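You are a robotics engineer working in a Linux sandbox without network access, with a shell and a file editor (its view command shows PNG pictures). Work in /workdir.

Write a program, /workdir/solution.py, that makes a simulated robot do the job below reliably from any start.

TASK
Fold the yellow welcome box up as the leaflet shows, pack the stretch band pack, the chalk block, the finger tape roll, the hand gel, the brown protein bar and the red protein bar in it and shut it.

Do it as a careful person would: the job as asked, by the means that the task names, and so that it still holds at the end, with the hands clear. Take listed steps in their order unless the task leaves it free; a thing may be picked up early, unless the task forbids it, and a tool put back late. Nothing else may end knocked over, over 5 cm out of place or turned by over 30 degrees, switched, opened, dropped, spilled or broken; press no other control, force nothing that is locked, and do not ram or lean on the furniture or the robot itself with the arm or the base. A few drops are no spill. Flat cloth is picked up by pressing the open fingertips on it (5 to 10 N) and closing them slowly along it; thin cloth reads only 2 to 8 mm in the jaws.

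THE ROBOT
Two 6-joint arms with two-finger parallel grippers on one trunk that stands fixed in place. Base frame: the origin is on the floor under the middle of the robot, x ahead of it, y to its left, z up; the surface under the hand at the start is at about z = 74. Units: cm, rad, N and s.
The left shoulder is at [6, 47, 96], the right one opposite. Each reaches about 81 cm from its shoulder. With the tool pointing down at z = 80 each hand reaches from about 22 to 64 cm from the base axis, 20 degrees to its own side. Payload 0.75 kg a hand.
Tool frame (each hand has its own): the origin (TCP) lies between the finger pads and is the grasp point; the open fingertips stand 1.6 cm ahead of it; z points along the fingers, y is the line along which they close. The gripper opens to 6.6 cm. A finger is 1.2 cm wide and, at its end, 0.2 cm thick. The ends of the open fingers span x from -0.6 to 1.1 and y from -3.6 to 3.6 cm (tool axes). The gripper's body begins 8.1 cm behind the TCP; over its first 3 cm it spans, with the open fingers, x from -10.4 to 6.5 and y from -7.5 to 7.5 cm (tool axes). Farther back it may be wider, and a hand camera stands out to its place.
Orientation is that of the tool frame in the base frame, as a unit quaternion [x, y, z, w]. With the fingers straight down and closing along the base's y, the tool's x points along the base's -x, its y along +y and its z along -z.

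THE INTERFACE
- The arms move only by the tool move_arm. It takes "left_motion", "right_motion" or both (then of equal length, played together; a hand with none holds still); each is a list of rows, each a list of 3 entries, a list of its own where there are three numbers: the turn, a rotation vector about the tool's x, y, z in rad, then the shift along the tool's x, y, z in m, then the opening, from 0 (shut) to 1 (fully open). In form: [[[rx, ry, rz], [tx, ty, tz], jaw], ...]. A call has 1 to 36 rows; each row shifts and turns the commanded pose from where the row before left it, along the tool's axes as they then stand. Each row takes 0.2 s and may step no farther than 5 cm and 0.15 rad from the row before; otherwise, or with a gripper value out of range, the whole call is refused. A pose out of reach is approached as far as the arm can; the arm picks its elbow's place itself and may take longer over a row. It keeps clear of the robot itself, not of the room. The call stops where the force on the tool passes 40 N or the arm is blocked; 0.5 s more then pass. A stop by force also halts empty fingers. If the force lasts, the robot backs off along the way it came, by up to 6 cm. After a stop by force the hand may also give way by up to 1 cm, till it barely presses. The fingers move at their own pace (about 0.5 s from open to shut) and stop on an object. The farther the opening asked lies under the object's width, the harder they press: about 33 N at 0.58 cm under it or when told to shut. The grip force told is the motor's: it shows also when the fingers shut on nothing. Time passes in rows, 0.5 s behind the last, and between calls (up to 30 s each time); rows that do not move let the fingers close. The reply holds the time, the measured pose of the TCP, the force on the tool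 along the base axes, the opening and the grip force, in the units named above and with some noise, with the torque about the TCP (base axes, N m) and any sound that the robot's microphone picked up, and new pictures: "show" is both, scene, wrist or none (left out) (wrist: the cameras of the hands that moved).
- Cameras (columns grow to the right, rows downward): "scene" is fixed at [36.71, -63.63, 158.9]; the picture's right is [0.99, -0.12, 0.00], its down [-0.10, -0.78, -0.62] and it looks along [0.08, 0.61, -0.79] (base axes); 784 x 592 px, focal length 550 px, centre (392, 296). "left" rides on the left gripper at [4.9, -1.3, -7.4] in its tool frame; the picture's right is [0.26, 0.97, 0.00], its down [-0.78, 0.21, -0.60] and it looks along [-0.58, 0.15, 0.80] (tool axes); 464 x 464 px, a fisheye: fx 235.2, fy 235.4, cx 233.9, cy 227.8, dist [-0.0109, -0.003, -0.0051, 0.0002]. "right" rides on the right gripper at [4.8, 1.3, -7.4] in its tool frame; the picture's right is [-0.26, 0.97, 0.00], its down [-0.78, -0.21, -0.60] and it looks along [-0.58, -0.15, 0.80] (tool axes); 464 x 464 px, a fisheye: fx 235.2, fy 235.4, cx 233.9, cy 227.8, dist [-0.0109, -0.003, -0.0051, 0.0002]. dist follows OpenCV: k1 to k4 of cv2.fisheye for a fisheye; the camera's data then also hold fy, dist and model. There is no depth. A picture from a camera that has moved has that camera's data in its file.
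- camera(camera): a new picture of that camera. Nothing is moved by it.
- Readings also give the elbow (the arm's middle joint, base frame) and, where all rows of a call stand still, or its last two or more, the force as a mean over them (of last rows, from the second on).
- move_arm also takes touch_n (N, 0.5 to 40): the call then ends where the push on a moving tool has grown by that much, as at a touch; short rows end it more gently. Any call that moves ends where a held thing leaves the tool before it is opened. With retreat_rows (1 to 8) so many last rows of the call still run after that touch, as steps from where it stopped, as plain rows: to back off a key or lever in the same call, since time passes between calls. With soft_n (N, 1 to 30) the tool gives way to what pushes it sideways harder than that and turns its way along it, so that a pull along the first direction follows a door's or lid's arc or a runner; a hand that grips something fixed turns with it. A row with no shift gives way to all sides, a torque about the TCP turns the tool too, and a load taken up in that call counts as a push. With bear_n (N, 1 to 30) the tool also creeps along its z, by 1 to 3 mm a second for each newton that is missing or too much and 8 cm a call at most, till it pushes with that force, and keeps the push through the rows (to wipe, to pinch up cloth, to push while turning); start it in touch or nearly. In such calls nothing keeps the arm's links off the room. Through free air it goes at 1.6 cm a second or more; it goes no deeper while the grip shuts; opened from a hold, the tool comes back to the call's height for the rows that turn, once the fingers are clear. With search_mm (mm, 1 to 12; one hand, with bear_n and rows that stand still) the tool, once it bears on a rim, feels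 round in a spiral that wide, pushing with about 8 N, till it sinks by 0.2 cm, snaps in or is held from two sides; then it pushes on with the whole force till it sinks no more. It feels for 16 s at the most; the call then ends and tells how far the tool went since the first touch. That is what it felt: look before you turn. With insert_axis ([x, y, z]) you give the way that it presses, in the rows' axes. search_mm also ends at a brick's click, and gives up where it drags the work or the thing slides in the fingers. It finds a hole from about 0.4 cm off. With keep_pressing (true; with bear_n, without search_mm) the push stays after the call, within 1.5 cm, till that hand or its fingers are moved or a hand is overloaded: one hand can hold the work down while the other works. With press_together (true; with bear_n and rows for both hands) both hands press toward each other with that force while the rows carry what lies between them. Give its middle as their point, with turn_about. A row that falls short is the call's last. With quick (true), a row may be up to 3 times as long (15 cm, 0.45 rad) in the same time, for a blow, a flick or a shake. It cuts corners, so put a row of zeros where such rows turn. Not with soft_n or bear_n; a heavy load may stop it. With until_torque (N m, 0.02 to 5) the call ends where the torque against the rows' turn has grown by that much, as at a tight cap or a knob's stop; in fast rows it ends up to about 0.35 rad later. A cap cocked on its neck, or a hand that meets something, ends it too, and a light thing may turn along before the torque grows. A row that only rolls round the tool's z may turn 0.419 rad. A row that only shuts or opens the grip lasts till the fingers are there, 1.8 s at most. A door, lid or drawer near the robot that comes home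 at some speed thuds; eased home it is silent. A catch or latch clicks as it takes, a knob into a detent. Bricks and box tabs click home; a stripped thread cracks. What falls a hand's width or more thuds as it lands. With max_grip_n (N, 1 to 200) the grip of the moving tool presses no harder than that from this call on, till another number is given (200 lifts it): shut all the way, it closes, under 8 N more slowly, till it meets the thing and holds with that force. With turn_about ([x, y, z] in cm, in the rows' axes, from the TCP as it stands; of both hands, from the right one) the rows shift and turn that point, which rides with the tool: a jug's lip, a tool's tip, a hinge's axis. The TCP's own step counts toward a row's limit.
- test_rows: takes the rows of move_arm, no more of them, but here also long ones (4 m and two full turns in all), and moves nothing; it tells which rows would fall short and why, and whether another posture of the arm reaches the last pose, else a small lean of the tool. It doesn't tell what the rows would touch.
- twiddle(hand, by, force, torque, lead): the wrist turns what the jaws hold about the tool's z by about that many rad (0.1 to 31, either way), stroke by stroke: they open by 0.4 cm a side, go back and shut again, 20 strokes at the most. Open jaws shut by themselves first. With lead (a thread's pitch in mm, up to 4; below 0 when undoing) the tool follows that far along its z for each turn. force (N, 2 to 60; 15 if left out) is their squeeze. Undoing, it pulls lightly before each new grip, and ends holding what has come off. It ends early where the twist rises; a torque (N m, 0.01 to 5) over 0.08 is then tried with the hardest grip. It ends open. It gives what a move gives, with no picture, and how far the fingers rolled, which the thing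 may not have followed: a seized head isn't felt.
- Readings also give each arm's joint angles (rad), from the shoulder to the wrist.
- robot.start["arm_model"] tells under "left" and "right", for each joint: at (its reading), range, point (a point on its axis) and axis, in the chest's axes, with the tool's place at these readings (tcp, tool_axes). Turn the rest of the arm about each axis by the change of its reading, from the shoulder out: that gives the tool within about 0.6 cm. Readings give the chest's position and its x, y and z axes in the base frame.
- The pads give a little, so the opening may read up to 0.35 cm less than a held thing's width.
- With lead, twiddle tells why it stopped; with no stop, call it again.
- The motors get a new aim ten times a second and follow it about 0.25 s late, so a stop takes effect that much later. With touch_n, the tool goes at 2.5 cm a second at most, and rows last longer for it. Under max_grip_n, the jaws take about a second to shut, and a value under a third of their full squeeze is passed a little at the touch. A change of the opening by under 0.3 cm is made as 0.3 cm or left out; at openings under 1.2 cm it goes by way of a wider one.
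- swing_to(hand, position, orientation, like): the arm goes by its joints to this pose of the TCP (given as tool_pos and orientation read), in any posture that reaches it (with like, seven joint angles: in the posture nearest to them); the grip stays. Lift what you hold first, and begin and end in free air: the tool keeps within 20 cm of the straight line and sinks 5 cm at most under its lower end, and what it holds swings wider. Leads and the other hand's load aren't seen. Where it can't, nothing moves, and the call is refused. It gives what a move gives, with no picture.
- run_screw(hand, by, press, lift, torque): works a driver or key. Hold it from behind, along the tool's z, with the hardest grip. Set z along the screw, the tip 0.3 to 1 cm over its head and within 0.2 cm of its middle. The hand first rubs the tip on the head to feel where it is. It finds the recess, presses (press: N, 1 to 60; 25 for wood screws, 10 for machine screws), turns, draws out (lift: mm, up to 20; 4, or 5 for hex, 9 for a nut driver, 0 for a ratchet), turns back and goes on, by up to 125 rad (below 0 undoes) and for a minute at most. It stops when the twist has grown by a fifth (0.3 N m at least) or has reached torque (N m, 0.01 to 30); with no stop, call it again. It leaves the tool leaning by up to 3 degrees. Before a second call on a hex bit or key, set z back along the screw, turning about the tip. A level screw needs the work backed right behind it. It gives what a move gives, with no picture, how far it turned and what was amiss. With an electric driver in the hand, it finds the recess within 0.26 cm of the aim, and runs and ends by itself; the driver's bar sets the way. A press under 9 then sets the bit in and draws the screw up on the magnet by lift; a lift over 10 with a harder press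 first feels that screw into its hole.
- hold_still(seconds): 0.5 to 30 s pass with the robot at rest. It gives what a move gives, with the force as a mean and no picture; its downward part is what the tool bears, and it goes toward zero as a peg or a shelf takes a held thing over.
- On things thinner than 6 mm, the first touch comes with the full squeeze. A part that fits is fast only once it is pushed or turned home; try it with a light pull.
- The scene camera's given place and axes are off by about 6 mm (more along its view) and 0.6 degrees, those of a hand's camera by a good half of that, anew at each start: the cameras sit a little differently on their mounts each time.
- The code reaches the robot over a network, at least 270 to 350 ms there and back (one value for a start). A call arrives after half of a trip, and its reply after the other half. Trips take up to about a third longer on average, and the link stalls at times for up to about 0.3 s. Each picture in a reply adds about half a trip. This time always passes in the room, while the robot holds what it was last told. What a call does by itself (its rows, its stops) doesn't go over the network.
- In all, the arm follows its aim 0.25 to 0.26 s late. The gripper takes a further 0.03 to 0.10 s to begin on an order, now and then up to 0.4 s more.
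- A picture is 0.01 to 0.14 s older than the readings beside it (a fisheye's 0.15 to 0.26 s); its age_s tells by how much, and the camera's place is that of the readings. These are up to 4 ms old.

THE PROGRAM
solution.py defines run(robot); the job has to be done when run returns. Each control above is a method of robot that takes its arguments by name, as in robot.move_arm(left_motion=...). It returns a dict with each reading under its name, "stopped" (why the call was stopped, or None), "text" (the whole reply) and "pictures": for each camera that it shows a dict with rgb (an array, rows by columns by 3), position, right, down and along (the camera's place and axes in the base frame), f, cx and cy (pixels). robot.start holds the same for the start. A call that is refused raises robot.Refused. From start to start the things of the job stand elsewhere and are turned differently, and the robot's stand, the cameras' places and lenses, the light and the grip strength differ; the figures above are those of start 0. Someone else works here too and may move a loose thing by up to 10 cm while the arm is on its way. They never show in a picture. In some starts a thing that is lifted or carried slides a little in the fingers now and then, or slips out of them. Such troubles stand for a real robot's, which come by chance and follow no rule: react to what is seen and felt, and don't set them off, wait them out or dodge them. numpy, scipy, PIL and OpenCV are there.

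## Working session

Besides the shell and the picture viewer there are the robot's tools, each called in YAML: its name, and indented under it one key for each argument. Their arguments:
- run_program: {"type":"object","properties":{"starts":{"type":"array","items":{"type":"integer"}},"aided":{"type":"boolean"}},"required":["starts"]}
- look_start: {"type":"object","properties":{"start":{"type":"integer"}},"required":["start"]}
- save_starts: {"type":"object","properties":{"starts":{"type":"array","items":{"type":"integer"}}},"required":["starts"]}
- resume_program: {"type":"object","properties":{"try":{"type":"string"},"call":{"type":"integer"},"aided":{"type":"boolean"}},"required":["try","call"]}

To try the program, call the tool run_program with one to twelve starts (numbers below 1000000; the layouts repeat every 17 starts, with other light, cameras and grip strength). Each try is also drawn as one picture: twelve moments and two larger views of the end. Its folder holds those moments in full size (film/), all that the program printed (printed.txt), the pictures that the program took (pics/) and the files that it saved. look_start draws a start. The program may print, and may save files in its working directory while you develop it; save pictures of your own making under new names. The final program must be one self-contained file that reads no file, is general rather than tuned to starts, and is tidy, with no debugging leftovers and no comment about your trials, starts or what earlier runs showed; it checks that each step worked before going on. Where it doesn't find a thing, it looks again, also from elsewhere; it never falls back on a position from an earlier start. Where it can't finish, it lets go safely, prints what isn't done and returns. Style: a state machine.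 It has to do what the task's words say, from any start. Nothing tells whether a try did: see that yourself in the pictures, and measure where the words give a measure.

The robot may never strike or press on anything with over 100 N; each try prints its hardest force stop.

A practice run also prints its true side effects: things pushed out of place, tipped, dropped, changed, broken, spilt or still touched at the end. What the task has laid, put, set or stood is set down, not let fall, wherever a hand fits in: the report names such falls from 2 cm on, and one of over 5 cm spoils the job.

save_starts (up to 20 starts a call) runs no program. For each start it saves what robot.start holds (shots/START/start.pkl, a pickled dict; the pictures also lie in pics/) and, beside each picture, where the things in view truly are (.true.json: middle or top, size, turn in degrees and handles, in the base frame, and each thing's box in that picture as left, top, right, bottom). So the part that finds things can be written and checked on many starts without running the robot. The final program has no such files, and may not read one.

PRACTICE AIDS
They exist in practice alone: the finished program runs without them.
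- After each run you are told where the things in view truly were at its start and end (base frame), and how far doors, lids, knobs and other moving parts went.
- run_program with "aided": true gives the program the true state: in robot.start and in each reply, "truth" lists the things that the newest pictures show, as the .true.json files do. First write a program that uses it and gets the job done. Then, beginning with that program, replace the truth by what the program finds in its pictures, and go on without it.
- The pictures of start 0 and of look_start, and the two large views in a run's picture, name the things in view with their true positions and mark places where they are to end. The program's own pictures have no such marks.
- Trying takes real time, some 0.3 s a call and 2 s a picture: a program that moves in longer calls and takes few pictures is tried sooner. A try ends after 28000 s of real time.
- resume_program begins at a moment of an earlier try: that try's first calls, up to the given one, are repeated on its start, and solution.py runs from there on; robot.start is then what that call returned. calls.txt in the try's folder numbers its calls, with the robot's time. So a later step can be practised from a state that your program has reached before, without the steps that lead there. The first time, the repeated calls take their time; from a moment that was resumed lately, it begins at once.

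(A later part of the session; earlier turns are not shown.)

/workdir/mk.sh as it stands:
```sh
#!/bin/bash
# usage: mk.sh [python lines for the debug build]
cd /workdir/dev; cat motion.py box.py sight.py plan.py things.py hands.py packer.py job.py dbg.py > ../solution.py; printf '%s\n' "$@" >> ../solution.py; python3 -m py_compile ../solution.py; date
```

```bash
cd /workdir && cat dev/sight.py dev/plan.py dev/things.py
```

```text
class View:
    """A picture with its camera."""

    def __init__(self, picture):
        self.rgb = np.asarray(picture['rgb'])
        self.eye = np.array(picture['position'], float)
        self.R = Rotation.from_matrix(np.stack([picture[k] for k in ('right', 'down', 'along')], 1)).as_matrix()
        self.focal = np.array([picture['f'], picture.get('fy', picture['f'])])
        self.centre = np.array([picture['cx'], picture['cy']])
        self.lens = picture['dist'] if picture.get('model') == 'fisheye' else None
        self.smooth = cv2.GaussianBlur(self.rgb.astype(np.float32), (0, 0), 0.8)
        self.light = self.smooth[..., :2].mean(-1)

    @cached_property
    def tint(self):
        """How red, blue and light each pixel is, as logarithms."""
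        r, g, b = np.moveaxis(np.log(self.smooth + 4), -1, 0)
        return np.stack([r - g, b - g, g], -1)

    @cached_property
    def card(self):
        """+1 where a pixel shows card, -1 where it shows something else, 0 where it is too dark to tell."""
        r, g, b = np.moveaxis(self.smooth, -1, 0) + 1
        yellow = np.clip((0.52 - b / self.light.clip(1)) / 0.1, -1, 1)
        yellow = np.minimum(yellow, np.clip((0.19 - np.abs(g / r - 0.8)) / 0.05, -1, 1))
        return (yellow * np.clip((self.light - 45) / 25, 0, 1)).astype(np.float32)

    def bend(self, angle):
        return angle * (1 + sum(k * angle ** (2 * n + 2) for n, k in enumerate(self.lens)))

    def project(self, points):
        d = (points - self.eye) @ self.R
        r = np.maximum(np.linalg.norm(d[..., :2], axis=-1), 1e-9)
        if self.lens is None:
            scale = 1 / np.maximum(d[..., 2], 1e-3)
        else:
            scale = self.bend(np.minimum(np.arctan2(r, d[..., 2]), 1.5)) / r
        return self.centre + self.focal * d[..., :2] * scale[..., None]

    def rays(self, pixels):
        xy = (pixels - self.centre) / self.focal
        r = np.maximum(np.linalg.norm(xy, axis=-1), 1e-9)
        angle = np.arctan(r) if self.lens is None else np.minimum(r, 1.4)
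        for _ in range(0 if self.lens is None else 5):
            angle = np.minimum(angle + r - self.bend(angle), 1.5)
        return np.concatenate([xy * (np.sin(angle) / r)[..., None], np.cos(angle)[..., None]], -1) @ self.R.T

    def shows(self, pixels, margin=4):
        inside = ((pixels > margin) & (pixels < np.array(self.light.shape[::-1]) - margin)).all(-1)
        return inside if self.lens is None else inside & (np.linalg.norm(pixels - self.centre, axis=-1) < 245 - margin)

    @staticmethod
    def sample(image, pixels):
        pixels = pixels.astype(np.float32)
        return cv2.remap(image, pixels[..., 0], pixels[..., 1], cv2.INTER_LINEAR)


def table_tint(views, box):
    """The bare table's tint around the box."""
    around = np.array([box(u, v) for u in np.arange(-20, 20) for v in np.arange(-30, 25)])[None]
    tints = []
    for view in views:
        pixels = view.project(around)
        bare = view.shows(pixels) & (view.sample(view.card, pixels) < -0.9) & (view.sample(view.light, pixels) > 80)
        tints.append(view.sample(view.tint, pixels)[bare])
    return np.median(np.vstack(tints), 0)


def outline_in(view, box):
    """The points of the box's outline that a view shows against its surroundings."""
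    frames = box.frames
    points, outward = [], []
    for name, (R, t) in frames.items():
        flat, normals, _ = EDGES[name]
        facing = np.sign(((view.eye - t) @ R)[2] - CARD / 2)
        points.append((flat + UP * facing * CARD / 2) @ R.T + t)
        outward.append(normals @ R.T)
    points, outward = np.vstack(points), np.vstack(outward)
    along = np.vstack([np.cross(EDGES[name][1], UP) @ R.T for name, (R, t) in frames.items()])
    pixels = view.project(points)
    tangent = view.project(points + along * 0.05) - pixels
    size = np.linalg.norm(tangent, axis=1).clip(1e-6)
    normal = tangent[:, ::-1] * [1, -1] / size[:, None]
    normal *= np.sign(((view.project(points + outward * 0.05) - pixels) * normal).sum(1))[:, None]
    keep = view.shows(pixels)
    for offset, covered in ((7, False), (3, False), (-5, True)):
        keep &= np.isfinite(box.depth(view.eye, view.rays(pixels + normal * offset))) == covered
    return points[keep], pixels[keep], normal[keep], np.minimum(size[keep] / 0.4, 1.5)


def match_outline(view, pixels, normal, reach):
    """How far along each normal the card ends in the picture, and how clearly."""
    width = max(3, reach // 3)
    steps = np.arange(-reach - width, reach + width + 1)
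    line = pixels[:, None] + normal[:, None] * steps[:, None]
    profile = view.sample(view.card, line) * view.shows(line, 0)
    total = np.c_[np.zeros(len(pixels)), np.cumsum(profile, 1)]
    at = np.arange(width, len(steps) - width)
    inside, outside = (total[:, at] - total[:, at - width]) / width, (total[:, at + width + 1] - total[:, at + 1]) / width
    score = (inside - outside) / 2
    best = np.argmax(score - 0.25 * (steps[at] / reach) ** 2, 1).clip(1, len(at) - 2)
    rows = np.arange(len(pixels))
    before, here, after = (score[rows, best + k] for k in (-1, 0, 1))
    fine = np.clip(0.5 * (before - after) / np.minimum(before - 2 * here + after, -1e-3), -0.5, 0.5)
    return steps[at][best] + fine, np.clip((here - 0.55) / 0.25, 0, 1)


LOOSE = (2.0, 2.0, 1.5, 0.06, 0.06, 0.1)
ON_TABLE = (2.0, 2.0, 0.1, 0.004, 0.004, 0.15)


def fit_outline(view, box, spread=ON_TABLE, reaches=(40, 30, 22, 15, 10, 7, 5, 4, 4)):
    """Move the box till its outline lies on the one in the picture; also the share that agrees, and the covariance."""
    prior, moved = np.array(spread), np.zeros(6)
    for reach in reaches:
        points, pixels, normal, size = outline_in(view, box)
        if len(points) < 10:
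            return box, 0.0, np.diag(prior ** 2)
        miss, clear = match_outline(view, pixels, normal, reach)
        slope = np.stack([((view.project(points + e * 0.01) - pixels) * normal).sum(1) for e in np.eye(3)], 1) / 0.01
        J, step = np.hstack([slope, np.cross(points - box.p, slope)]), np.zeros(6)
        for scale in (reach, reach / 2, reach / 4):
            weight = clear * size / (1 + ((miss - J @ step) / scale) ** 2) ** 2 / (8 * scale ** 2)
            H = J.T @ (J * weight[:, None]) + np.diag(prior ** -2)
            step = np.linalg.solve(H, J.T @ (weight * miss) - moved / prior ** 2)
        moved += step
        box = Box(rot(step[3:]) @ box.R, box.p + step[:3], box.folds)
    seen = np.abs(view.sample(view.card, (pixels - normal * 5)[None]) * view.sample(view.card, (pixels + normal * 5)[None]))[0] > 0.5
    agree = (clear > 0.3) & (np.abs(miss) < 2.5)
    return box, (agree & seen).sum() / max(seen.sum(), 10), np.linalg.inv(H)


def silhouette(view, box, names):
    mask = np.zeros(view.light.shape, np.uint8)
    for name, face in product(names, (-1, 1)):
        R, t = box.frames[name]
        pixels = view.project((EDGES[name][0] + UP * face * CARD * 0.4) @ R.T + t)
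        cv2.fillPoly(mask, [np.round(pixels * 8).astype(np.int32)], 1, shift=3)
    return mask


def measure_fold(view, box, name):
    """The fold's angle that best explains the picture; where the picture cannot tell, the one nearest to the model's."""
    moving = carried_by(name)
    open_ground = view.card * (1 - silhouette(view, box, set(PANELS) - set(moving)))
    angles = box.folds[name] + np.arange(-120, 121, 1.5)
    angles = angles[(angles > -1.5) & (angles < 125)]
    scores = [(open_ground * silhouette(view, box.folded({name: angle}), moving)).sum() for angle in angles]
    return max(0.0, angles[np.argmax(scores - 5 * np.abs(angles - box.folds[name]))])


def search_box(views, box, span, turn):
    """The place on the table, within span cm and turn degrees of the box's, that best explains the card in the views."""
    inside, outside = [], []
    for name, (R, t) in box.frames.items():
        points, normals, crease = (part[::4] for part in EDGES[name])
        if PANELS[name].width > 2:
            inside.append((points - normals * 1.1) @ R.T + t)
            outside.append((points + normals * 1.3)[~crease] @ R.T + t)
    inside, outside = np.vstack(inside), np.vstack(outside)
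    steps = np.arange(-span, span + 0.1, 1.5)
    shifts = np.stack(np.meshgrid(steps, steps, [0.0]), -1).reshape(-1, 1, 3)
    best, best_score = box, -np.inf
    for angle in np.arange(-turn, turn + 0.1, 5):
        score = np.zeros(len(shifts))
        for view in views:
            bare = outside[~np.isfinite(box.depth(view.eye, outside - view.eye))]
            for points, sign in ((inside, 1), (bare, -1)):
                pixels = view.project(box.p + (points - box.p) @ spin(UP, angle).T + shifts)
                score += sign * ((view.sample(view.card, pixels) + 0.3) * view.shows(pixels)).mean(1)
        if score.max() > best_score:
            best, best_score = flat_box(*(box.p + shifts[np.argmax(score), 0])[:2], box.yaw + angle, box.folds), score.max()
    return best


FINGER_END = np.array([[1.16, 1.03, 0.1], [0.95, 0.0, 1.6], [-0.1, 0.0, 1.6], [-0.61, 0.13, 0.1]])


def find_mount(picture, arm):
    """How far the hand camera sits from its given place (tool axes), told by the open fingertips; None if unseen."""
    view = View(picture)
    R, p = arm.told
    view.eye, view.R = (view.eye - p) @ R, R.T @ view.R
    light = cv2.GaussianBlur(view.rgb.max(-1).astype(np.float32), (0, 0), 0.7) + 20
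    shifts = np.stack(np.meshgrid(*[np.arange(-28, 28.1, 0.5)] * 2), -1).reshape(-1, 1, 2)
    slopes, found = [], []
    for side in (-1, 1):
        corners = (FINGER_END + [0, arm.opening / 2, 0]) * [1, side, 1]
        points = np.vstack([np.linspace(a, b, 10)[1:-1] for a, b in zip(corners[:-1], corners[1:])])
        pixels = view.project(points)
        along = view.project(points + np.repeat(np.diff(corners, axis=0), 8, 0) * 0.01) - pixels
        normal = along[:, ::-1] * [-side, side] / np.linalg.norm(along, axis=1)[:, None]
        outside, inside = (view.sample(light, pixels + shifts + normal * k) for k in (1.2, -1.2))
        contrast = (outside - inside).mean(1)
        best = np.argmax(contrast)
        if np.percentile(np.log(outside[best] / inside[best]), 20) < 0.3:
            return None
        found.append(shifts[best, 0])
        slopes.append(np.stack([(view.project(points - e * 0.1) - pixels).mean(0) / 0.1 for e in np.eye(3)], 1))
    return np.linalg.lstsq(np.vstack(slopes), np.concatenate(found), rcond=None)[0]


def flat_box(x, y, yaw, folds=None):
    return Box(spin(UP, yaw), [x, y, TABLE], folds)


def calibrate(arms, sightings, box):
    """Joint offsets and camera turns from fits (arm, joint angles, box, covariance) of the blank lying still."""
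    spread = np.r_[np.tile(np.radians([0.9, 0.6, 0.6, 2.5, 2.0, 2.5, 0.35, 0.35, 0.35]), 2), 5, 5, 20]
    weights = [np.linalg.cholesky(np.linalg.inv(C / 4 + np.diag([0.06] * 3 + [0.002] * 3) ** 2)).T
               for _, _, _, C in sightings]

    def misses(x):
        x = x * spread
        true = flat_box(box.p[0] + x[18], box.p[1] + x[19], box.yaw + x[20])
        out = [x / spread]
        for (arm, q, seen, _), weight in zip(sightings, weights):
            own = x[9 * arms.index(arm):][:9]
            (R0, p0), (R1, p1) = arm.kin.forward(q), arm.kin.forward(q + own[:6])
            turn = R0 @ rot(own[6:]).T @ R1.T
            out.append(weight @ np.r_[seen.p - p0 - turn @ (true.p - p1), rotvec(seen.R @ true.R.T @ turn.T)])
        return np.concatenate(out)

    best = least_squares(misses, np.zeros(21), loss='soft_l1')
    DBG['cal']=best.cost
    if best.cost > 60:
        raise Setback('the pictures of the blank do not agree')
    x = best.x * spread
    for k, arm in enumerate(arms):
        arm.offset, arm.camera_turn = x[9 * k:9 * k + 6], rot(x[9 * k + 6:9 * k + 9])
    return flat_box(box.p[0] + x[18], box.p[1] + x[19], box.yaw + x[20])


ARM_REACH = 60.2
WRIST = 20.0
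STAND_FRONT, STAND_TOP = 19.5, 83.8
FAR_LIMIT = 64.0
ENOUGH, TOO_TIGHT = 1.5, -0.6
FINGER_BALLS = np.array([[0.3, 0.4, 0.0, 0.7], [0.2, 0.9, -1.6, 1.2], [0, 1.4, -3.7, 1.8], [0, 1.6, -6.0, 2.2]])
BODY_BALLS = np.array([[0, y, -8.9, 2.7] for y in (-5.7, -2.9, 0, 2.9, 5.7)]
                      + [[4.9, 0, -8.3, 2.5], [-5, 0, -12.3, 2.3], [-8.2, 0, -11, 3.1],
                         [0, 0, -13, 3.8], [0, 0, -17, 3.4], [0, 0, -WRIST, 3.7]])
TIP_BALLS = 4


def balls(arm, poses):
    """Balls (x, y, z, radius) that wrap the hand and forearm in each pose; those at the fingertips come first."""
    out = []
    for R, p, jaw, _ in poses:
        finger = FINGER_BALLS + [0, jaw / 2, 0, 0]
        hand = np.vstack([np.stack([finger, finger * [1, -1, 1, 1]], 1).reshape(-1, 4), BODY_BALLS])
        hand[:, :3] = hand[:, :3] @ R.T + p
        span = hand[-1, :3] - arm.kin.shoulder
        rise = np.sqrt(max(ARM_REACH ** 2 - span @ span, 0)) / 2
        toward_elbow = unit(UP * rise - span / 2)
        out.append(np.vstack([hand] + [np.r_[hand[-1, :3] + toward_elbow * d, 3.2] for d in (6, 12, 18)]))
    return np.array(out)


def gap_between(a, b):
    a, b = a.reshape(-1, 4), b.reshape(-1, 4)
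    return (np.linalg.norm(a[:, None, :3] - b[:, :3], axis=-1) - a[:, None, 3] - b[:, 3]).min()


def gap_to_box(body, box, skip=()):
    body, gap = body.reshape(-1, 4), np.inf
    for name, (R, t) in box.frames.items():
        panel = PANELS[name]
        if name not in skip and box.heights[name] > TABLE + 0.8:
            own = (body[:, :3] - t) @ R
            beside = (own[:, :2] @ panel.normals.T - panel.offsets).max(1).clip(0)
            gap = min(gap, (np.hypot(beside, own[:, 2] - CARD / 2) - body[:, 3]).min() - CARD / 2)
    return gap


def margins(arm, poses, box, skip=(), far=FAR_LIMIT):
    """What is to spare, in cm, in reach and toward the table, the robot's stand, the leaflet and the box."""
    body = balls(arm, poses)
    upper = body[:, TIP_BALLS:].reshape(-1, 4)
    wrists = np.array([p - R[:, 2] * WRIST for R, p, _, _ in poses])
    off_stand = np.hypot((upper[:, 0] - STAND_FRONT).clip(0), (upper[:, 2] - STAND_TOP).clip(0))
    return np.array([(ARM_REACH - np.linalg.norm(wrists - arm.kin.shoulder, axis=1).max() - 1.0) * 0.7,
                     (upper[:, 2] - upper[:, 3]).min() - TABLE,
                     (off_stand - upper[:, 3]).min(),
                     far - (upper[:, 0] + upper[:, 3] - 0.5 * (upper[:, 2] - TABLE)).max(),
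                     gap_to_box(body, box, skip)])


def followable(arm, poses):
    q = arm.kin.solve(*poses[0][:2])[0]
    for R, p, _, load in poses:
        q, miss = arm.kin.inverse(R, p, q)
        if miss > 0.02 or q[1] + max(arm.give(q, load)[1], 0.02) > 1.16 or q[4] < 0.22 or abs(q[5]) > 2.98:
            return False
    return True


class Candidate:
    """One way for an arm to do something; its poses are worked out and checked only when asked for."""

    def __init__(self, arm, option, poses_of, box, limits):
        self.arm, self.option, self.poses_of, self.box, self.limits = arm, option, poses_of, box, limits

    @cached_property
    def poses(self):
        return self.poses_of(*self.option)

    @cached_property
    def spare(self):
        ends = self.poses[::max(1, len(self.poses) - 1)]
        approach = [above(pose, self.box, part) for pose in ends for part in (0.25, 0.6)]
        return margins(self.arm, self.poses + approach, self.box, **self.limits).min()

    @cached_property
    def body(self):
        return balls(self.arm, self.poses + [above(pose, self.box) for pose in self.poses])

    @cached_property
    def followable(self):
        return followable(self.arm, self.poses)


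def candidates(arm, options, poses_of, box, **limits):
    return [Candidate(arm, option, poses_of, box, limits) for option in options]


def choose(dislike, *groups):
    """One candidate from each group: the least disliked ones that leave enough room, to each other as well."""
    best, best_rating = None, -np.inf
    rated = [(dislike(*(value for one in team for value in one.option)), team) for team in product(*groups)]
    for cost, team in sorted(rated, key=lambda entry: entry[0]):
        needed = max(best_rating + cost, TOO_TIGHT)
        if needed >= ENOUGH:
            break
        if all(one.spare > needed for one in team):
            spare = min([one.spare for one in team] + [gap_between(a.body, b.body) - 1.5 for a, b in combinations(team, 2)])
            if spare > needed and all(one.followable for one in team):
                best, best_rating = team, min(spare, ENOUGH) - cost
    if best is None:
        raise Setback('a place is out of reach')
    return [value for one in best for value in one.option]


def above(pose, box, part=1.0):
    """The pose drawn up, and a little back along the fingers, till they clear the box."""
    lowest = min((pose.p + pose.R @ lowest_corner(pose.R, y))[2] for y in (-3.3, 3.3))
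    rise = max(0.0, max(TABLE + 8.5, box.top + 2.5) - lowest) * part
    slant = pose.R[:, 2] * [1, 1, 0]
    return Pose(pose.R, pose.p + (UP - slant * min(1.0, 0.3 / max(np.linalg.norm(slant), 1e-6))) * rise, pose.jaw)


class Hinge:
    """A panel's hinge as it lies in the room: out points along the unfolded panel, up the way it folds."""

    def __init__(self, box, name):
        panel = PANELS[name]
        R, t = box.frames[panel.parent]
        self.middle, self.axis, self.out, self.up = R @ panel.pivot + t, R @ panel.axis, R @ panel.out, R @ UP
        self.width = panel.width
        self.length = np.ptp(panel.outline @ panel.axis[:2])

    def radial(self, degrees):
        return spin(self.axis, degrees) @ self.out

    def point(self, along, radius, degrees, behind=0.0):
        """A point beside the panel's back when it is folded by so many degrees."""
        return self.middle + self.axis * along + self.radial(degrees) * radius - self.radial(degrees + 90) * behind

    def tool(self, arm, tilt, lean, flip=1):
        """Jaws across a level hinge, leant along it away from the shoulder and tilted about it; and the outer finger."""
        away = self.axis * np.sign(self.axis @ (self.middle - arm.kin.shoulder))
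        R = spin(self.axis, tilt) @ tool_axes(leaning(away, lean), x=-away * flip)
        return R, np.sign(R[:, 1] @ self.out)

    def torque(self, degrees, rest):
        """About what the crease resists with, in N cm."""
        return CREASE_TORQUE * self.length * np.clip((degrees - rest) / (18 + 0.6 * max(rest, 0)), 0, 1)


CREASE_TORQUE = 1.1


def rest_after(peak):
    return 0.63 * (peak - 10)


def peak_for(rest):
    return rest / 0.63 + 10


FINGER_TIP = np.array([[-0.1, 0.0, 1.6], [0.95, 0.0, 1.6], [0.95, 0.2, 1.6], [-0.1, 0.2, 1.6]])
FINGER_TAPER = np.array([[-0.3, 0.0, -1], [0.14, 0.0, -1], [0.14, 0.5, -1], [-0.3, 0.5, -1]])


def tip_against(R, finger, point, push, edgeward, depth):
    """Where a fingertip's middle lies when the finger, so deep inside a panel's free edge, pushes on it at a point."""
    mirror = np.array([1, finger, 1])
    corners = ((FINGER_TIP - FINGER_TIP.mean(0)) * mirror) @ R.T
    taper = (FINGER_TAPER * mirror) @ R.T
    hull = np.vstack([corners, corners + taper * (depth / (taper @ edgeward).clip(0.6))[:, None]])
    return point - push * (hull @ push).max()


def with_tip_at(R, jaw, finger, tip, force=(0, 0, 0)):
    reach = R @ ((FINGER_TIP.mean(0) + [0, jaw / 2, 0]) * [1, finger, 1])
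    return Pose(R, tip - reach, float(jaw), np.r_[force, np.cross(reach, force)])


Thing = namedtuple('Thing', 'name size squeeze symmetry slot looks')
Lying = namedtuple('Lying', 'p heading misfit', defaults=(0.0,))
THINGS = [
    Thing('stretch band pack', (8.2, 4.6, 2.1), 9, 180, (-3.0, -3.4, 0.0, 0),
          lambda red, blue, light: (red < -0.3) & (blue < -0.03) & (blue > 0.75 * red)),
    Thing('chalk block', (5.2, 5.2, 2.3), 9, 90, (5.0, -2.9, 0.0, 0),
          lambda red, blue, light: (np.abs(red + 0.1) < 0.12) & (np.abs(blue - 0.22) < 0.125) & (light > -0.75)),
    Thing('finger tape roll', (4.9, 4.9, 2.4), 7, 15, (-4.6, 2.9, 0.0, -90),
          lambda red, blue, light: (red < -0.15) & (blue > 0.3 - 0.2 * red)),
    Thing('hand gel', (5.7, 3.3, 2.0), 7, 180, (3.7, 2.9, 0.0, 0),
          lambda red, blue, light: (red < -0.28) & (blue > 0.0) & (blue < 0.15 - 0.2 * red)),
    Thing('brown protein bar', (9.8, 3.1, 1.8), 4, 180, (0.5, -3.1, 2.25, 0),
          lambda red, blue, light: (red > 0.11) & (red < 0.55) & (np.abs(blue + 0.08) < 0.25) & (light < -0.45)),
    Thing('red protein bar', (9.8, 3.1, 1.8), 4, 180, (-0.3, 2.6, 2.3, 0),
          lambda red, blue, light: (red > 0.4) & (blue > 0.1))]


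def find_thing(view, table, thing, floor=TABLE):
    """Patches of the thing's colour as places where it may lie, the one that best fits its size first."""
    mask = (thing.looks(*np.moveaxis(view.tint - table, -1, 0)) & (view.light > 18)).astype(np.uint8)
    mask = cv2.morphologyEx(mask, cv2.MORPH_OPEN, np.ones((3, 3), np.uint8))
    mask = cv2.morphologyEx(mask, cv2.MORPH_CLOSE, np.ones((5, 5), np.uint8))
    found = []
    for contour in cv2.findContours(mask, cv2.RETR_EXTERNAL, cv2.CHAIN_APPROX_NONE)[0]:
        rays = view.rays(contour[:, 0].astype(float))
        if cv2.contourArea(contour) < 60 or rays[:, 2].max() > -0.35:
            continue
        shadows = [cv2.convexHull((view.eye + rays * (z - view.eye[2]) / rays[:, 2:])[:, :2].astype(np.float32))
                   for z in (floor, floor + thing.size[2])]
        area, footprint = cv2.intersectConvexConvex(*shadows)
        if area < 3:
            continue
        centre, sides, heading = cv2.minAreaRect(footprint)
        full = np.prod(sides) * (np.pi / 4 if thing.symmetry < 90 else 1)
        misfit = abs(max(sides) - thing.size[0]) / 2 + abs(min(sides) - thing.size[1]) + 3 * abs(area / full - 1)
        found.append(Lying(np.array([*centre, floor]), heading + 90 * (sides[1] > sides[0]), misfit))
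    return sorted(found, key=lambda lying: lying.misfit)


def room_around(views, table, lying, thing):
    """A function that tells how much bare table the views show around upright balls, the thing itself aside."""
    reach = np.array(thing.size) * [0.5, 0.5, 1] + [0.5, 0.5, 0]
    corners = (np.array(list(product((-1, 1), (-1, 1), (0, 1)))) * reach) @ spin(UP, lying.heading).T + lying.p
    maps = []
    for view in views:
        tint = view.tint - table
        bare = ((np.abs(tint[..., :2]).max(-1) < 0.13) & (tint[..., 2] > -0.8)).astype(np.uint8)
        bare = cv2.morphologyEx(bare, cv2.MORPH_CLOSE, np.ones((5, 5), np.uint8))
        cv2.fillConvexPoly(bare, cv2.convexHull(view.project(corners).astype(np.int32)), 1)
        maps.append(cv2.distanceTransform(bare, cv2.DIST_L2, 3) - cv2.distanceTransform(1 - bare, cv2.DIST_L2, 3))

    def room(body):
        feet = np.c_[body[:, :2], np.full(len(body), TABLE)]
        gaps = [np.where(view.shows(view.project(feet)), view.sample(distance, view.project(feet)[None])[0], -30)
                * np.linalg.norm(feet - view.eye, axis=1) / view.focal[0] for view, distance in zip(views, maps)]
        return (np.max(gaps, 0) - body[:, 3]).min()
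    return room


def slot_in(box, thing):
    u, v, z, heading = thing.slot
    return Lying(box(u, v, CARD + z), box.yaw + heading)


def grasp_pose(lying, turn, lean, jaw):
    """The jaws across a thing, their tips just over what it lies on, leant along it."""
    ahead = spin(UP, lying.heading + turn) @ U
    R = tool_axes(leaning(ahead, lean), x=-ahead)
    return Pose(R, lying.p + UP * 0.65 - R @ (FINGER_TIP.mean(0) * [1, 0, 1]), jaw)
```

```bash
cd /workdir && ls runs/059_start24 runs/059_start24/film; sed -n '/MARK raise_back /,$p' runs/059_start24/dbg.txt | cut -c1-230 | head -50; echo; sed -n '/MARK raise_back /,/MARK pack /p' runs/059_start0/dbg.txt | cut -c1-230
```

```text
runs/059_start24:
calls.txt
dbg.txt
film
film.png
log.pkl
marks.pkl
pics
printed.txt
solution.py

runs/059_start24/film:
00_0s.png
01_29s.png
02_67s.png
03_100s.png
04_144s.png
05_223s.png
06_309s.png
07_443s.png
08_614s.png
09_726s.png
10_848s.png
11_967s.png
== MARK raise_back #303 t=775
#303   choose drag [10, -30] [1.81] 0.0s
#304   choose drag [10, -30] [3.55] 0.0s
#306   V [43.5   6.84] 0.5 q 0.75 {} T 43.8 6.7 0/0 ffe=90 front=90 inner=93 nfe=90 nw=95 rim=86 tuck=68
#307 drag l d [-0.13  0.19 -0.1 ] F [-6.  7.  2.] op 0.00 r d [ 0.3  -0.1   0.15] F [-5. -4.  2.] op 0.00 
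#308 drag l d [-0.01  0.04  0.16] F [-4.  6. 11.] op 0.00 r d [ 0.46 -0.    0.2 ] F [-0. -1.  7.] op 0.00 
#309 drag l d [0.38 0.41 0.21] F [-2.  8.  8.] op 0.00 r d [ 0.13 -0.    0.21] F [5. 6. 3.] op 0.00 
#310 drag l d [ 0.06  0.1  -0.16] F [ 6. -8. -2.] op 0.00 r d [ 0.1   0.08 -0.17] F [ 5.  4. -2.] op 0.00 
#312   V [41.54  3.91] -0.1 q 0.94 {} T 41.7 3.9 -1/0 fbe=89 ffe=90 front=90 inner=93 nfe=90 ns=89 rim=86
#312   choose set_to_work [0, 10, 36, 10, -90, -15] [0.55 0.76] 1.8s
#315 set_to_work l d [-0.12  0.12  0.18] F [-4.  4. 12.] op 0.00 
#316 set_to_work l d [-0.12  0.11  0.17] F [-5.  6. 15.] op 0.00 
#317   V [41.92  3.89] -1.2 q 0.96 {} T 41.8 3.8 -1/0 fbe=89 ffe=90 fs=89 front=90 inner=93 nfe=90 rim=86 tuck=68
#318 raise_back r d [0.15 0.12 0.12] F [-4. -3.  4.] op 4.99 
#319 grip_card r d [0.32 0.18 0.12] F [-3. -2.  2.] op 0.20 
#320 raise_back r d [ 0.18 -0.15  0.04] F [ -8. -12.   1.] op 0.20 
#321 raise_back r d [ 0.26  0.06 -0.07] F [ 5.  5. -2.] op 4.99 
!! #324 STOP stopped in row 4 (right hand): the force on the tool passed its limit at 40 N (the readings are from after the stop); the commande
#324 raise_back r d [0. 0. 0.] F [-3. -5.  7.] op 0.04 
!! #324 raise_back: an arm was stopped
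#329   V [41.91  4.28] -1.2 q 0.77 0.86 {'back': 12} T 41.9 3.7 -1/0 back=14 fbe=89 fs=89 front=90 inner=93 nbe=89 rim=86 tuck=68
== MARK raise_back2 #329 t=837
#329   choose set_to_work [0, 10, 37, 16, -90, 0] [0.21 0.27] 1.8s
#332 set_to_work l d [ 0.61 -0.19  1.3 ] F [ 1. -3.  3.] op 0.00 
#333 set_to_work l d [0.01 0.45 0.23] F [ 2. -2.  7.] op 0.00 
#334   V [41.93  4.48] -0.7 q 0.91 {} T 41.8 4.3 0/0 ffe=90 fs=89 front=90 inner=93 nfe=90 ns=89 rim=86 tuck=68
!! #336 STOP stopped in row 3 (right hand): the force on the tool passed its limit at 40 N (the readings are from after the stop); the commande
#336 raise_back r d [0. 0. 0.] F [ 2.  2. -0.] op 0.04 
!! #336 raise_back: an arm was stopped
#341   V [41.8   4.89] -0.6 q 0.93 0.86 {'back': 10} T 41.8 4.3 0/0 back=13 fbe=89 ffe=90 fs=89 inner=93 nbe=89 rim=86 tuck=68
== MARK raise_back3 #341 t=869
#341   choose set_to_work [3, 10, 28, 10, -90, -15] [1.   0.76] 1.7s
#344 set_to_work l d [ 0.94 -0.69  2.27] F [-0. -0.  2.] op 0.00 
#345 set_to_work l d [ 0.46 -0.12  0.95] F [-0. -1.  2.] op 0.00 
#346   V [41.96  4.71] -0.8 q 0.95 {} T 41.8 4.3 0/0 ffe=90 fs=89 front=90 inner=93 nfe=90 ns=89 rim=86 tuck=68
!! #348 STOP stopped in row 3 (right hand): the force on the tool passed its limit at 44 N (the readings are from after the stop); the commande
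#348 raise_back r d [0. 0. 0.] F [-10.  -8.  14.] op 0.00 
!! #348 raise_back: an arm was stopped
#353   V [41.82  4.88] -0.4 q 0.86 0.86 {'back': 10} T 41.8 4.3 0/0 back=13 fbe=89 ffe=90 fs=89 front=90 inner=93 rim=86 tuck=68
== MARK raise_back4 #353 t=901
#353   choose set_to_work [3, 10, 28, 10, -90, -15] [1.   0.76] 1.6s
#356 set_to_work l d [ 1.15 -0.75  2.81] F [-4.  5.  2.] op 0.00 
#357 set_to_work l d [ 0.82 -0.33  1.72] F [ 2. -1.  3.] op 0.00 
#358   V [41.93  4.72] -0.8 q 0.91 {} T 41.8 4.3 0/0 ffe=90 fs=89 front=90 inner=93 nfe=90 ns=89 rim=86 tuck=68
!! #360 STOP stopped in row 3 (right hand): the force on the tool passed its limit at 42 N (the readings are from after the stop); the commande
#360 raise_back r d [0. 0. 0.] F [ 1. -0.  4.] op 0.00 
!! #360 raise_back: an arm was stopped
#365   V [41.82  4.9 ] -0.4 q 0.86 0.86 {'back': 10} T 41.8 4.3 0/0 back=13 fbe=89 ffe=90 fs=89 front=90 inner=93 rim=86 tuck=68
== MARK raise_back5 #365 t=933
#365   choose set_to_work [3, 10, 28, 10, -90, -15] [0.99 0.76] 1.7s

== MARK raise_back #312 t=810
#312   choose drag [10, -30] [1.81] 0.0s
#313   choose drag [10, -30] [3.5] 0.0s
#315   V [43.15  6.71] -1.9 q 0.82 {} T 43.2 7.1 -2/0 front=90 inner=89 nfe=90 ns=89 nw=91 rim=90 tuck=66
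#316 drag l d [-0.18  0.01 -0.14] F [-6.  6.  2.] op 0.00 r d [-0.07  0.01  0.07] F [-5. -5.  2.] op 0.00 
#317 drag l d [-0.15 -0.1   0.09] F [-2.  3.  8.] op 0.00 r d [-0.06  0.09  0.04] F [-1. -1.  5.] op 0.00 
#318 drag l d [0.19 0.38 0.11] F [-4.  9.  9.] op 0.00 r d [-0.23 -0.13  0.01] F [5. 6. 1.] op 0.00 
#319 drag l d [-0.03  0.11 -0.02] F [ 7. -7. -2.] op 0.00 r d [ 0.01 -0.01  0.07] F [ 3.  4. -3.] op 0.00 
#321   V [41.66  4.24] -1.2 q 0.96 {} T 41.7 4.3 -1/0 fbe=89 ffe=90 front=90 inner=89 nfe=90 ns=89 rim=90
#321   choose set_to_work [3, 10, 28, 10, -90, -15] [1.19 0.76] 1.7s
#324 set_to_work l d [-0.16 -0.07  0.15] F [ 1. -0.  9.] op 0.00 
#325 set_to_work l d [-0.16 -0.07  0.13] F [-1.  0. 15.] op 0.00 
#326   V [41.82  3.9 ] -1.3 q 0.92 {} T 41.7 4.3 -1/0 ffe=90 front=90 inner=89 nbe=89 nfe=90 ns=89 rim=90 tuck=66
#327 raise_back r d [ 0.02 -0.01  0.1 ] F [-4. -2.  2.] op 4.99 
#328 grip_card r d [0.09 0.26 0.13] F [-3. -2.  2.] op 0.22 
#329 raise_back r d [-0.12  0.05 -0.01] F [ -7. -12.  -2.] op 0.20 
#330 raise_back r d [-0.12  0.17  0.21] F [ 4.  4. -2.] op 4.98 
#333 raise_back r d [-0.06 -0.18  0.07] F [-4. -6.  3.] op 0.00 
#335 raise_back r d [0.07 0.09 0.3 ] F [ 6.  2. -3.] op 0.00 
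#339   V [41.82  4.7 ] -3.0 q 0.6 0.81 {'back': 42} T 41.7 4.4 -1/0 back=38 fbe=90 fs=89 front=90 inner=89 nbe=90 rim=90 tuck=66
== MARK pack #339 t=886
```

```bash
cd /workdir && cat mont.py; ./mk.sh "RESUME=('059_start24','raise_back')" "SHOW_IN=('raise_back',)" "STOP_AT='pack'" "TRIES=1"; sed -n 1,200p runs/059_start24/calls.txt | tail -5
```

```text
import sys,cv2,numpy as np,glob,os
def mont(files,cols,out='v/a.png',w=None,gam=1.0):
    ims=[]
    for f in files:
        im=cv2.imread(f)
        if w: im=cv2.resize(im,(w,int(im.shape[0]*w/im.shape[1])),interpolation=cv2.INTER_AREA)
        im=(255*(im/255.)**gam).astype(np.uint8)
        cv2.putText(im,os.path.basename(f)[:-4],(4,14),0,0.5,(255,255,255),1)
        ims.append(im)
    H=max(i.shape[0] for i in ims); W=max(i.shape[1] for i in ims)
    ims=[np.pad(i,((0,H-i.shape[0]),(0,W-i.shape[1]),(0,0))) for i in ims]
    while len(ims)%cols: ims.append(np.zeros_like(ims[0]))
    cv2.imwrite(out,np.vstack([np.hstack(ims[k:k+cols]) for k in range(0,len(ims),cols)]))
if __name__=='__main__':
    d=sorted(glob.glob('runs/%s*'%sys.argv[1]))[-1]; cols=int(sys.argv[2]); w=int(sys.argv[3]) or None
    fs=[]
    for a in sys.argv[4:]:
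        fs+=sorted(glob.glob(d+'/'+(a if '/' in a else 'pics/'+a)+'*.png'))
    mont(fs,cols,w=w,gam=0.8)
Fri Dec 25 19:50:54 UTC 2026
196 513.8 s move_arm
197 515.5 s move_arm
198 521.4 s move_arm
199 524.0 s move_arm
200 526.0 s move_arm
```

resume_program:
  try: "059_start24"
  call: 303
  aided: true

```text
start 24: the program ran to its end; ended at 845 s after 26 calls; force stops 1, the hardest at 40 N; side effects: none; picture: runs/060_start24/film.png
truly, at the start (base frame, cm): yellow welcome box middle [43.3, -2.3, 74.1], turned -161.0 degrees; stretch band pack middle [45.7, 35.3, 75.0], turned -3.0 degrees; yellow welcome box inside top [43.4, -2.5, 74.3], turned -161.0 degrees; chalk block middle [46.3, 26.9, 75.1], turned -69.0 degrees; finger tape roll middle [57.0, 33.7, 75.2], turned -85.0 degrees; hand gel middle [55.7, 24.5, 75.0], turned -15.0 degrees; brown protein bar middle [32.2, 24.2, 74.9], turned -3.0 degrees; red protein bar middle [33.2, 32.2, 74.9], turned 8.0 degrees; yellow welcome box right front ear middle [27.0, 3.9, 74.1], turned to -0.0 degrees (shut 90.0, open 0.0); star collar middle [45.5, 46.0, 74.9], turned -56.0 degrees; yellow welcome box right side middle [30.7, -6.7, 74.1], turned to 0.0 degrees (shut 90.0, open 0.0); dumbbell bar middle [36.5, 52.0, 76.1], turned 89.0 degrees; small yellow plate middle [56.5, 40.5, 78.6], turned 0.0 degrees; medium green plate middle [56.5, 44.9, 79.6], turned 0.0 degrees; yellow welcome box inner wall middle [37.6, 14.3, 74.1], turned to -0.0 degrees (shut 90.0, open 0.0); yellow welcome box front wall middle [39.6, 8.5, 74.1], turned to -0.0 degrees (shut 90.0, open 0.0)
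truly, at the end (base frame, cm): yellow welcome box middle [41.9, 3.7, 74.1], turned 179.0 degrees; stretch band pack middle [45.7, 35.3, 75.0], turned -3.0 degrees; yellow welcome box inside top [41.9, 3.5, 74.3], turned 179.0 degrees; chalk block middle [46.3, 26.9, 75.1], turned -69.0 degrees; finger tape roll middle [57.0, 33.7, 75.2], turned -85.0 degrees; hand gel middle [55.7, 24.5, 75.0], turned -15.0 degrees; brown protein bar middle [32.2, 24.2, 74.9], turned -3.0 degrees; red protein bar middle [33.2, 32.2, 74.9], turned 8.0 degrees; yellow welcome box lid flap middle [41.4, -26.6, 81.3], turned to 68.0 degrees (shut 90.0, open 0.0); yellow welcome box right lid wing middle [31.5, -18.0, 79.4], turned to 95.2 degrees (shut 90.0, open 0.0); yellow welcome box lid middle [41.5, -18.3, 77.2], turned to -1.0 degrees (shut 90.0, open 0.0); yellow welcome box wall top middle [42.0, 12.1, 79.7], turned to 86.2 degrees (shut 90.0, open 0.0); yellow welcome box left lid wing middle [51.6, -18.3, 79.4], turned to 92.4 degrees (shut 90.0, open 0.0); dumbbell bar middle [36.5, 52.0, 76.1], turned 89.0 degrees; yellow welcome box front wall middle [42.0, 12.4, 76.9], turned to 89.5 degrees (shut 90.0, open 0.0); yellow welcome box inner wall middle [42.0, 11.7, 77.0], turned to 93.1 degrees (shut 90.0, open 0.0)
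truly, parts that move: yellow welcome box right front ear turns from 90 (shut) to 0 (open) degrees: -0 at the start, -14.8 to 149.8 on the way, 89.6 at the end; yellow welcome box right side turns from 90 (shut) to 0 (open) degrees: 0 at the start, 0 to 141.9 on the way, 89 at the end; yellow welcome box inner wall turns from 90 (shut) to 0 (open) degrees: -0 at the start, -0.1 to 109.2 on the way, 93.1 at the end; yellow welcome box front wall turns from 90 (shut) to 0 (open) degrees: -0 at the start, -0 to 90.6 on the way, 89.5 at the end; yellow welcome box right lid wing turns from 90 (shut) to 0 (open) degrees: 0 at the start, 0 to 159.5 on the way, 95.2 at the end; yellow welcome box right back ear turns from 90 (shut) to 0 (open) degrees: 0 at the start, -0.6 to 151.4 on the way, 89.2 at the end; yellow welcome box lid turns from 90 (shut) to 0 (open) degrees: 0 at the start, -1 to 14.7 on the way, -1 at the end; yellow welcome box lid flap turns from 90 (shut) to 0 (open) degrees: 0 at the start, 0 to 121 on the way, 68 at the end
#324 STOP stopped in row 4 (right hand): the force on the tool passed its limit at 40 N (the readings are from after the stop); the commande
#324 raise_back: an arm was stopped
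#327 Not done: the stretch band pack is not packed; the chalk block is not packed; the finger tape roll is not packed; the hand gel is not packed; the brown protein bar is not packed; the red protein bar is not packed; the lid is not shut
```

```bash
cd /workdir && cut -c1-260 runs/060_start24/dbg.txt; ls runs/060_start24/pics | tail -40 | tr '\n' ' '
```

```text
== MARK raise_back #303 t=775
#303   choose drag [10, -30] [1.81] 0.0s
#304   choose drag [10, -30] [3.55] 0.0s
#306   V [43.49  6.84] 0.6 q 0.78 {} T 43.8 6.7 0/0 front=90 inner=93 nfe=90 ns=89 nw=95 rim=86 tuck=68
#307 drag l d [-0.14  0.16 -0.15] F [-5.  6.  1.] op 0.00 r d [ 0.21 -0.08  0.13] F [-6. -4.  2.] op 0.00 T 43.8 6.7 0/0 fs=89 fw=92 front=90 inner=93 nw=95 rim=86 tuck=68
#308 drag l d [-0.05  0.02  0.15] F [-4.  6. 11.] op 0.00 r d [ 0.36 -0.    0.19] F [-1.  0.  8.] op 0.00 T 43.8 6.7 0/0 fs=89 fw=92 inner=93 nfe=90 nw=95 rim=86 tuck=68
#309 drag l d [0.4 0.4 0.2] F [-2.  8. 10.] op 0.00 r d [0.11 0.01 0.21] F [5. 6. 3.] op 0.00 T 41.9 3.9 -1/0 fs=89 fw=92 inner=93 nfe=90 nw=95 rim=86 tuck=68
#310 drag l d [ 0.05  0.1  -0.2 ] F [ 6. -8. -1.] op 0.00 r d [ 0.09  0.09 -0.11] F [ 4.  4. -3.] op 0.00 T 41.8 3.9 -1/0 front=90 inner=93 nfe=90 ns=89 nw=95 rim=86 tuck=68
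#312   V [41.61  3.86] -0.2 q 0.93 {} T 41.8 3.9 -1/0 fbe=89 fs=89 front=90 inner=93 nfe=90 ns=89 rim=86
#312   choose set_to_work [0, 10, 36, 10, -90, -15] [0.55 0.76] 1.8s
#315 set_to_work l d [-0.11  0.1   0.18] F [-6.  6. 10.] op 0.00 T 41.8 3.8 -1/0 fbe=89 ffe=90 fs=89 front=90 inner=93 nfe=90 rim=86 tuck=68
#316 set_to_work l d [-0.11  0.1   0.17] F [-3.  4. 14.] op 0.00 T 41.8 3.8 -1/0 fbe=89 ffe=90 fs=89 front=90 inner=93 nfe=90 rim=86 tuck=68
#317   V [41.95  3.88] -1.3 q 0.95 {} T 41.8 3.8 -1/0 fbe=89 ffe=90 fs=89 front=90 inner=93 nfe=90 rim=86 tuck=68
#318 raise_back r d [0.16 0.11 0.16] F [-3. -1.  2.] op 4.99 T 41.8 3.8 -1/0 fbe=89 ffe=90 fs=89 fw=92 front=90 inner=93 nbe=89 ns=89 rim=86 tuck=68
#319 grip_card r d [0.39 0.13 0.1 ] F [-3. -2.  3.] op 0.20 T 41.8 3.8 -1/0 fbe=89 ffe=90 fs=89 fw=92 front=90 inner=93 nbe=89 ns=89 rim=86 tuck=68
#320 raise_back r d [ 0.2  -0.27 -0.02] F [ -8. -12.   0.] op 0.20 T 41.8 3.8 -1/0 back=48 fbe=89 fs=89 front=90 inner=93 lid=15 nbe=89 ns=89 rim=86 tuck=66
#321 raise_back r d [ 0.29  0.06 -0.02] F [ 5.  4. -2.] op 4.99 T 41.9 3.7 -1/0 fbe=89 ffe=90 fs=89 front=90 inner=93 lid=-1 ns=89 rim=86 tuck=68
!! #324 STOP stopped in row 4 (right hand): the force on the tool passed its limit at 40 N (the readings are from after the stop); the commande
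#324 raise_back r d [0. 0. 0.] F [0. 0. 2.] op 0.04 T 41.9 3.7 -1/0 back=14 fbe=89 fs=89 front=90 inner=93 lid=-1 nbe=89 ns=89 rim=86 tuck=68
!! #324 raise_back: an arm was stopped
== MARK give_up #327 t=838
!! #327 Not done: the stretch band pack is not packed; the chalk block is not packed; the finger tape roll is not packed; the hand gel is not packed; the brown protein bar is not packed; the red protein bar is not packed; the lid is not shut
369_right.json 369_right.png 369_scene.json 369_scene.png 370_right.json 370_right.png 370_scene.json 370_scene.png 371_right.json 371_right.png 371_scene.json 371_scene.png 372_right.json 372_right.png 372_scene.json 372_scene.png 373_right.json 373_right.png 373_scene.json 373_scene.png 374_right.json 374_right.png 374_scene.json 374_scene.png 375_right.json 375_right.png 375_scene.json 375_scene.png 376_right.json 376_right.png 376_scene.json 376_scene.png 377_right.json 377_right.png 377_scene.json 377_scene.png 379_left.json 379_left.png 379_scene.json 379_scene.png 
```

```bash
cd /workdir && python3 mont.py 060 3 520 369_scene 370_scene 371_scene 372_scene 373_scene 374_scene 372_right 373_right 374_right
```

```text
(no output)
```

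View /workdir/v/a.png

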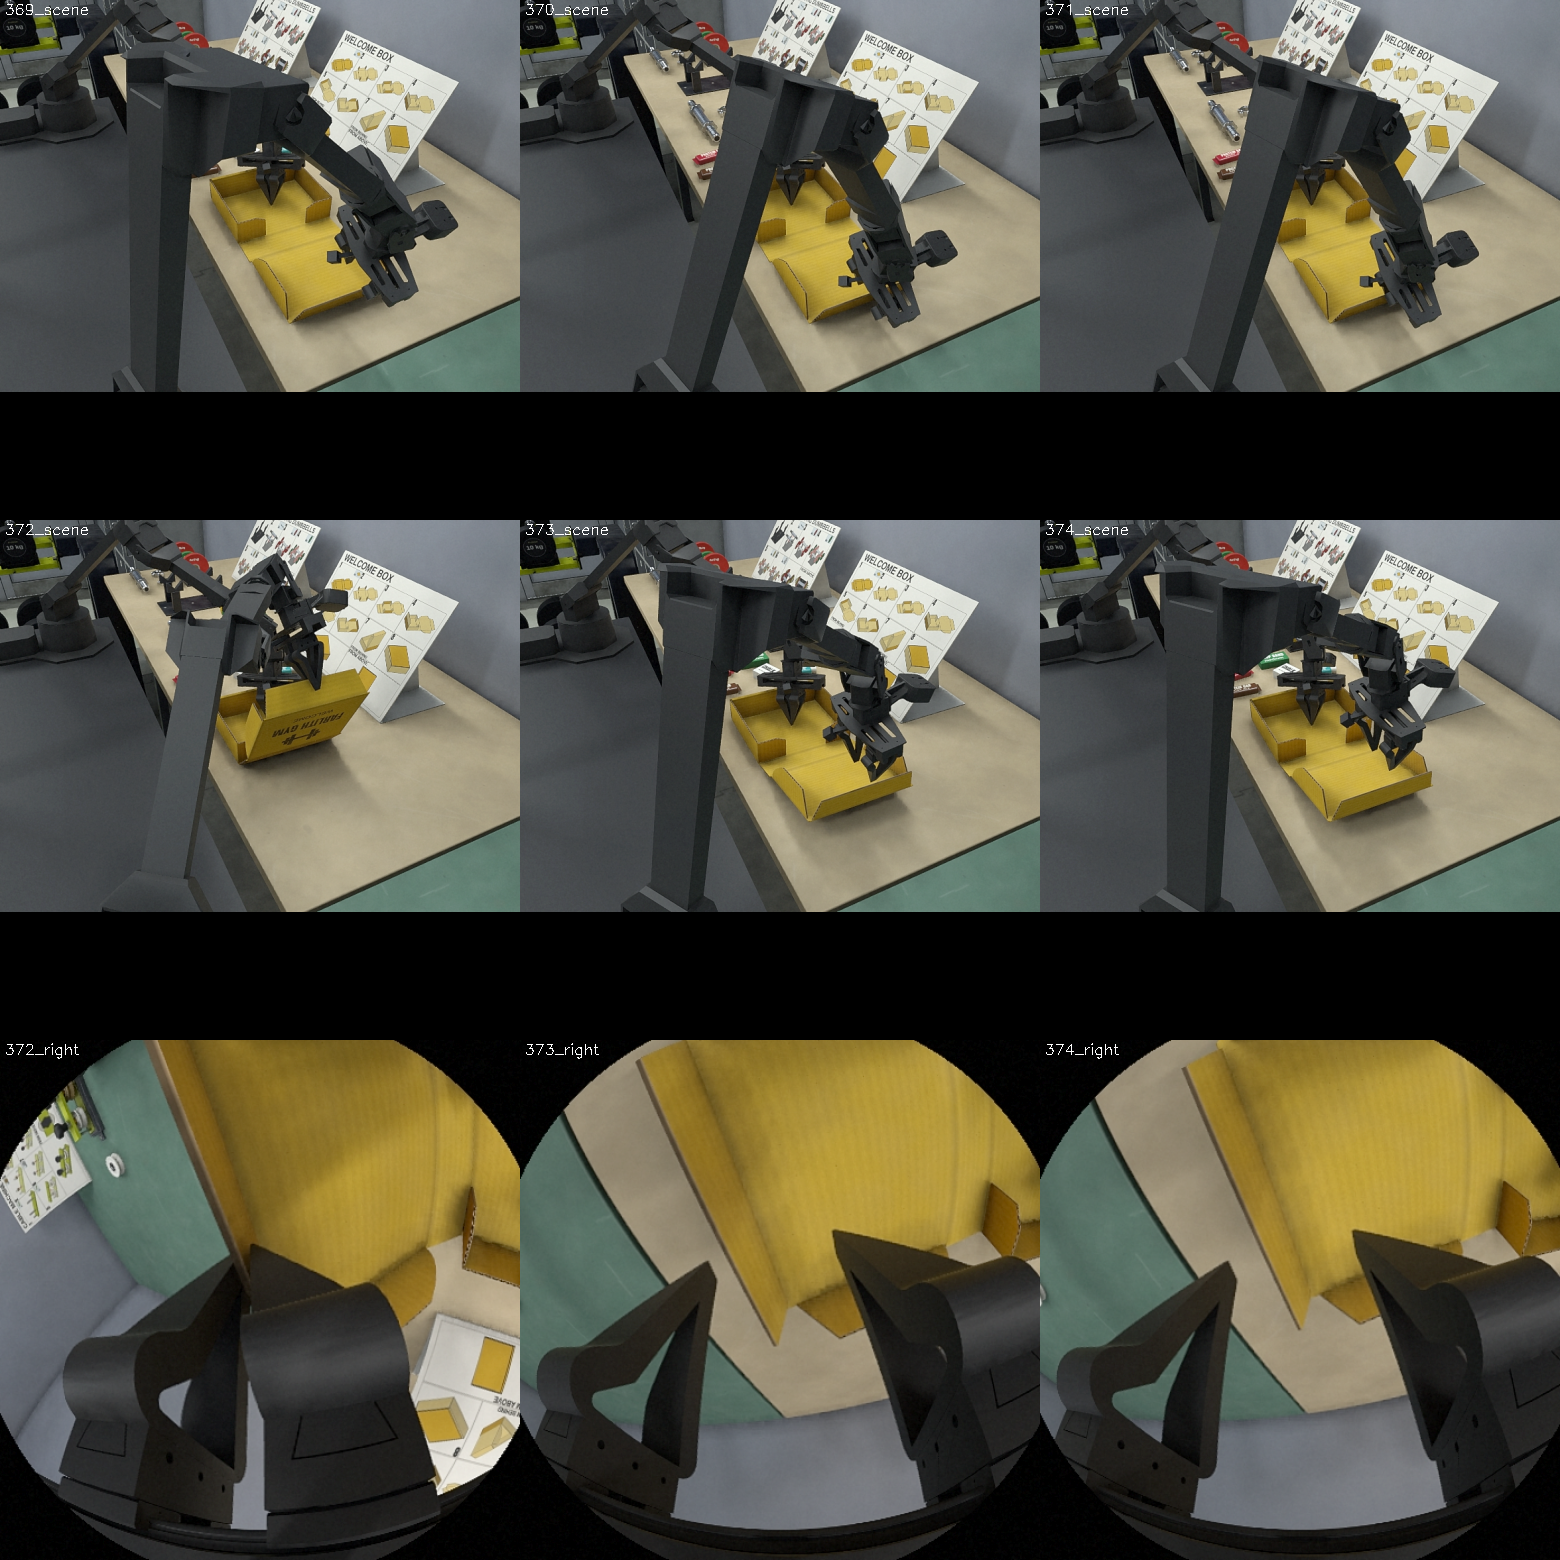

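```bash
cd /workdir && python3 mont.py 060 3 400 375_scene 376_scene 377_scene 375_right 376_right 377_right
```

```text
(no output)
```

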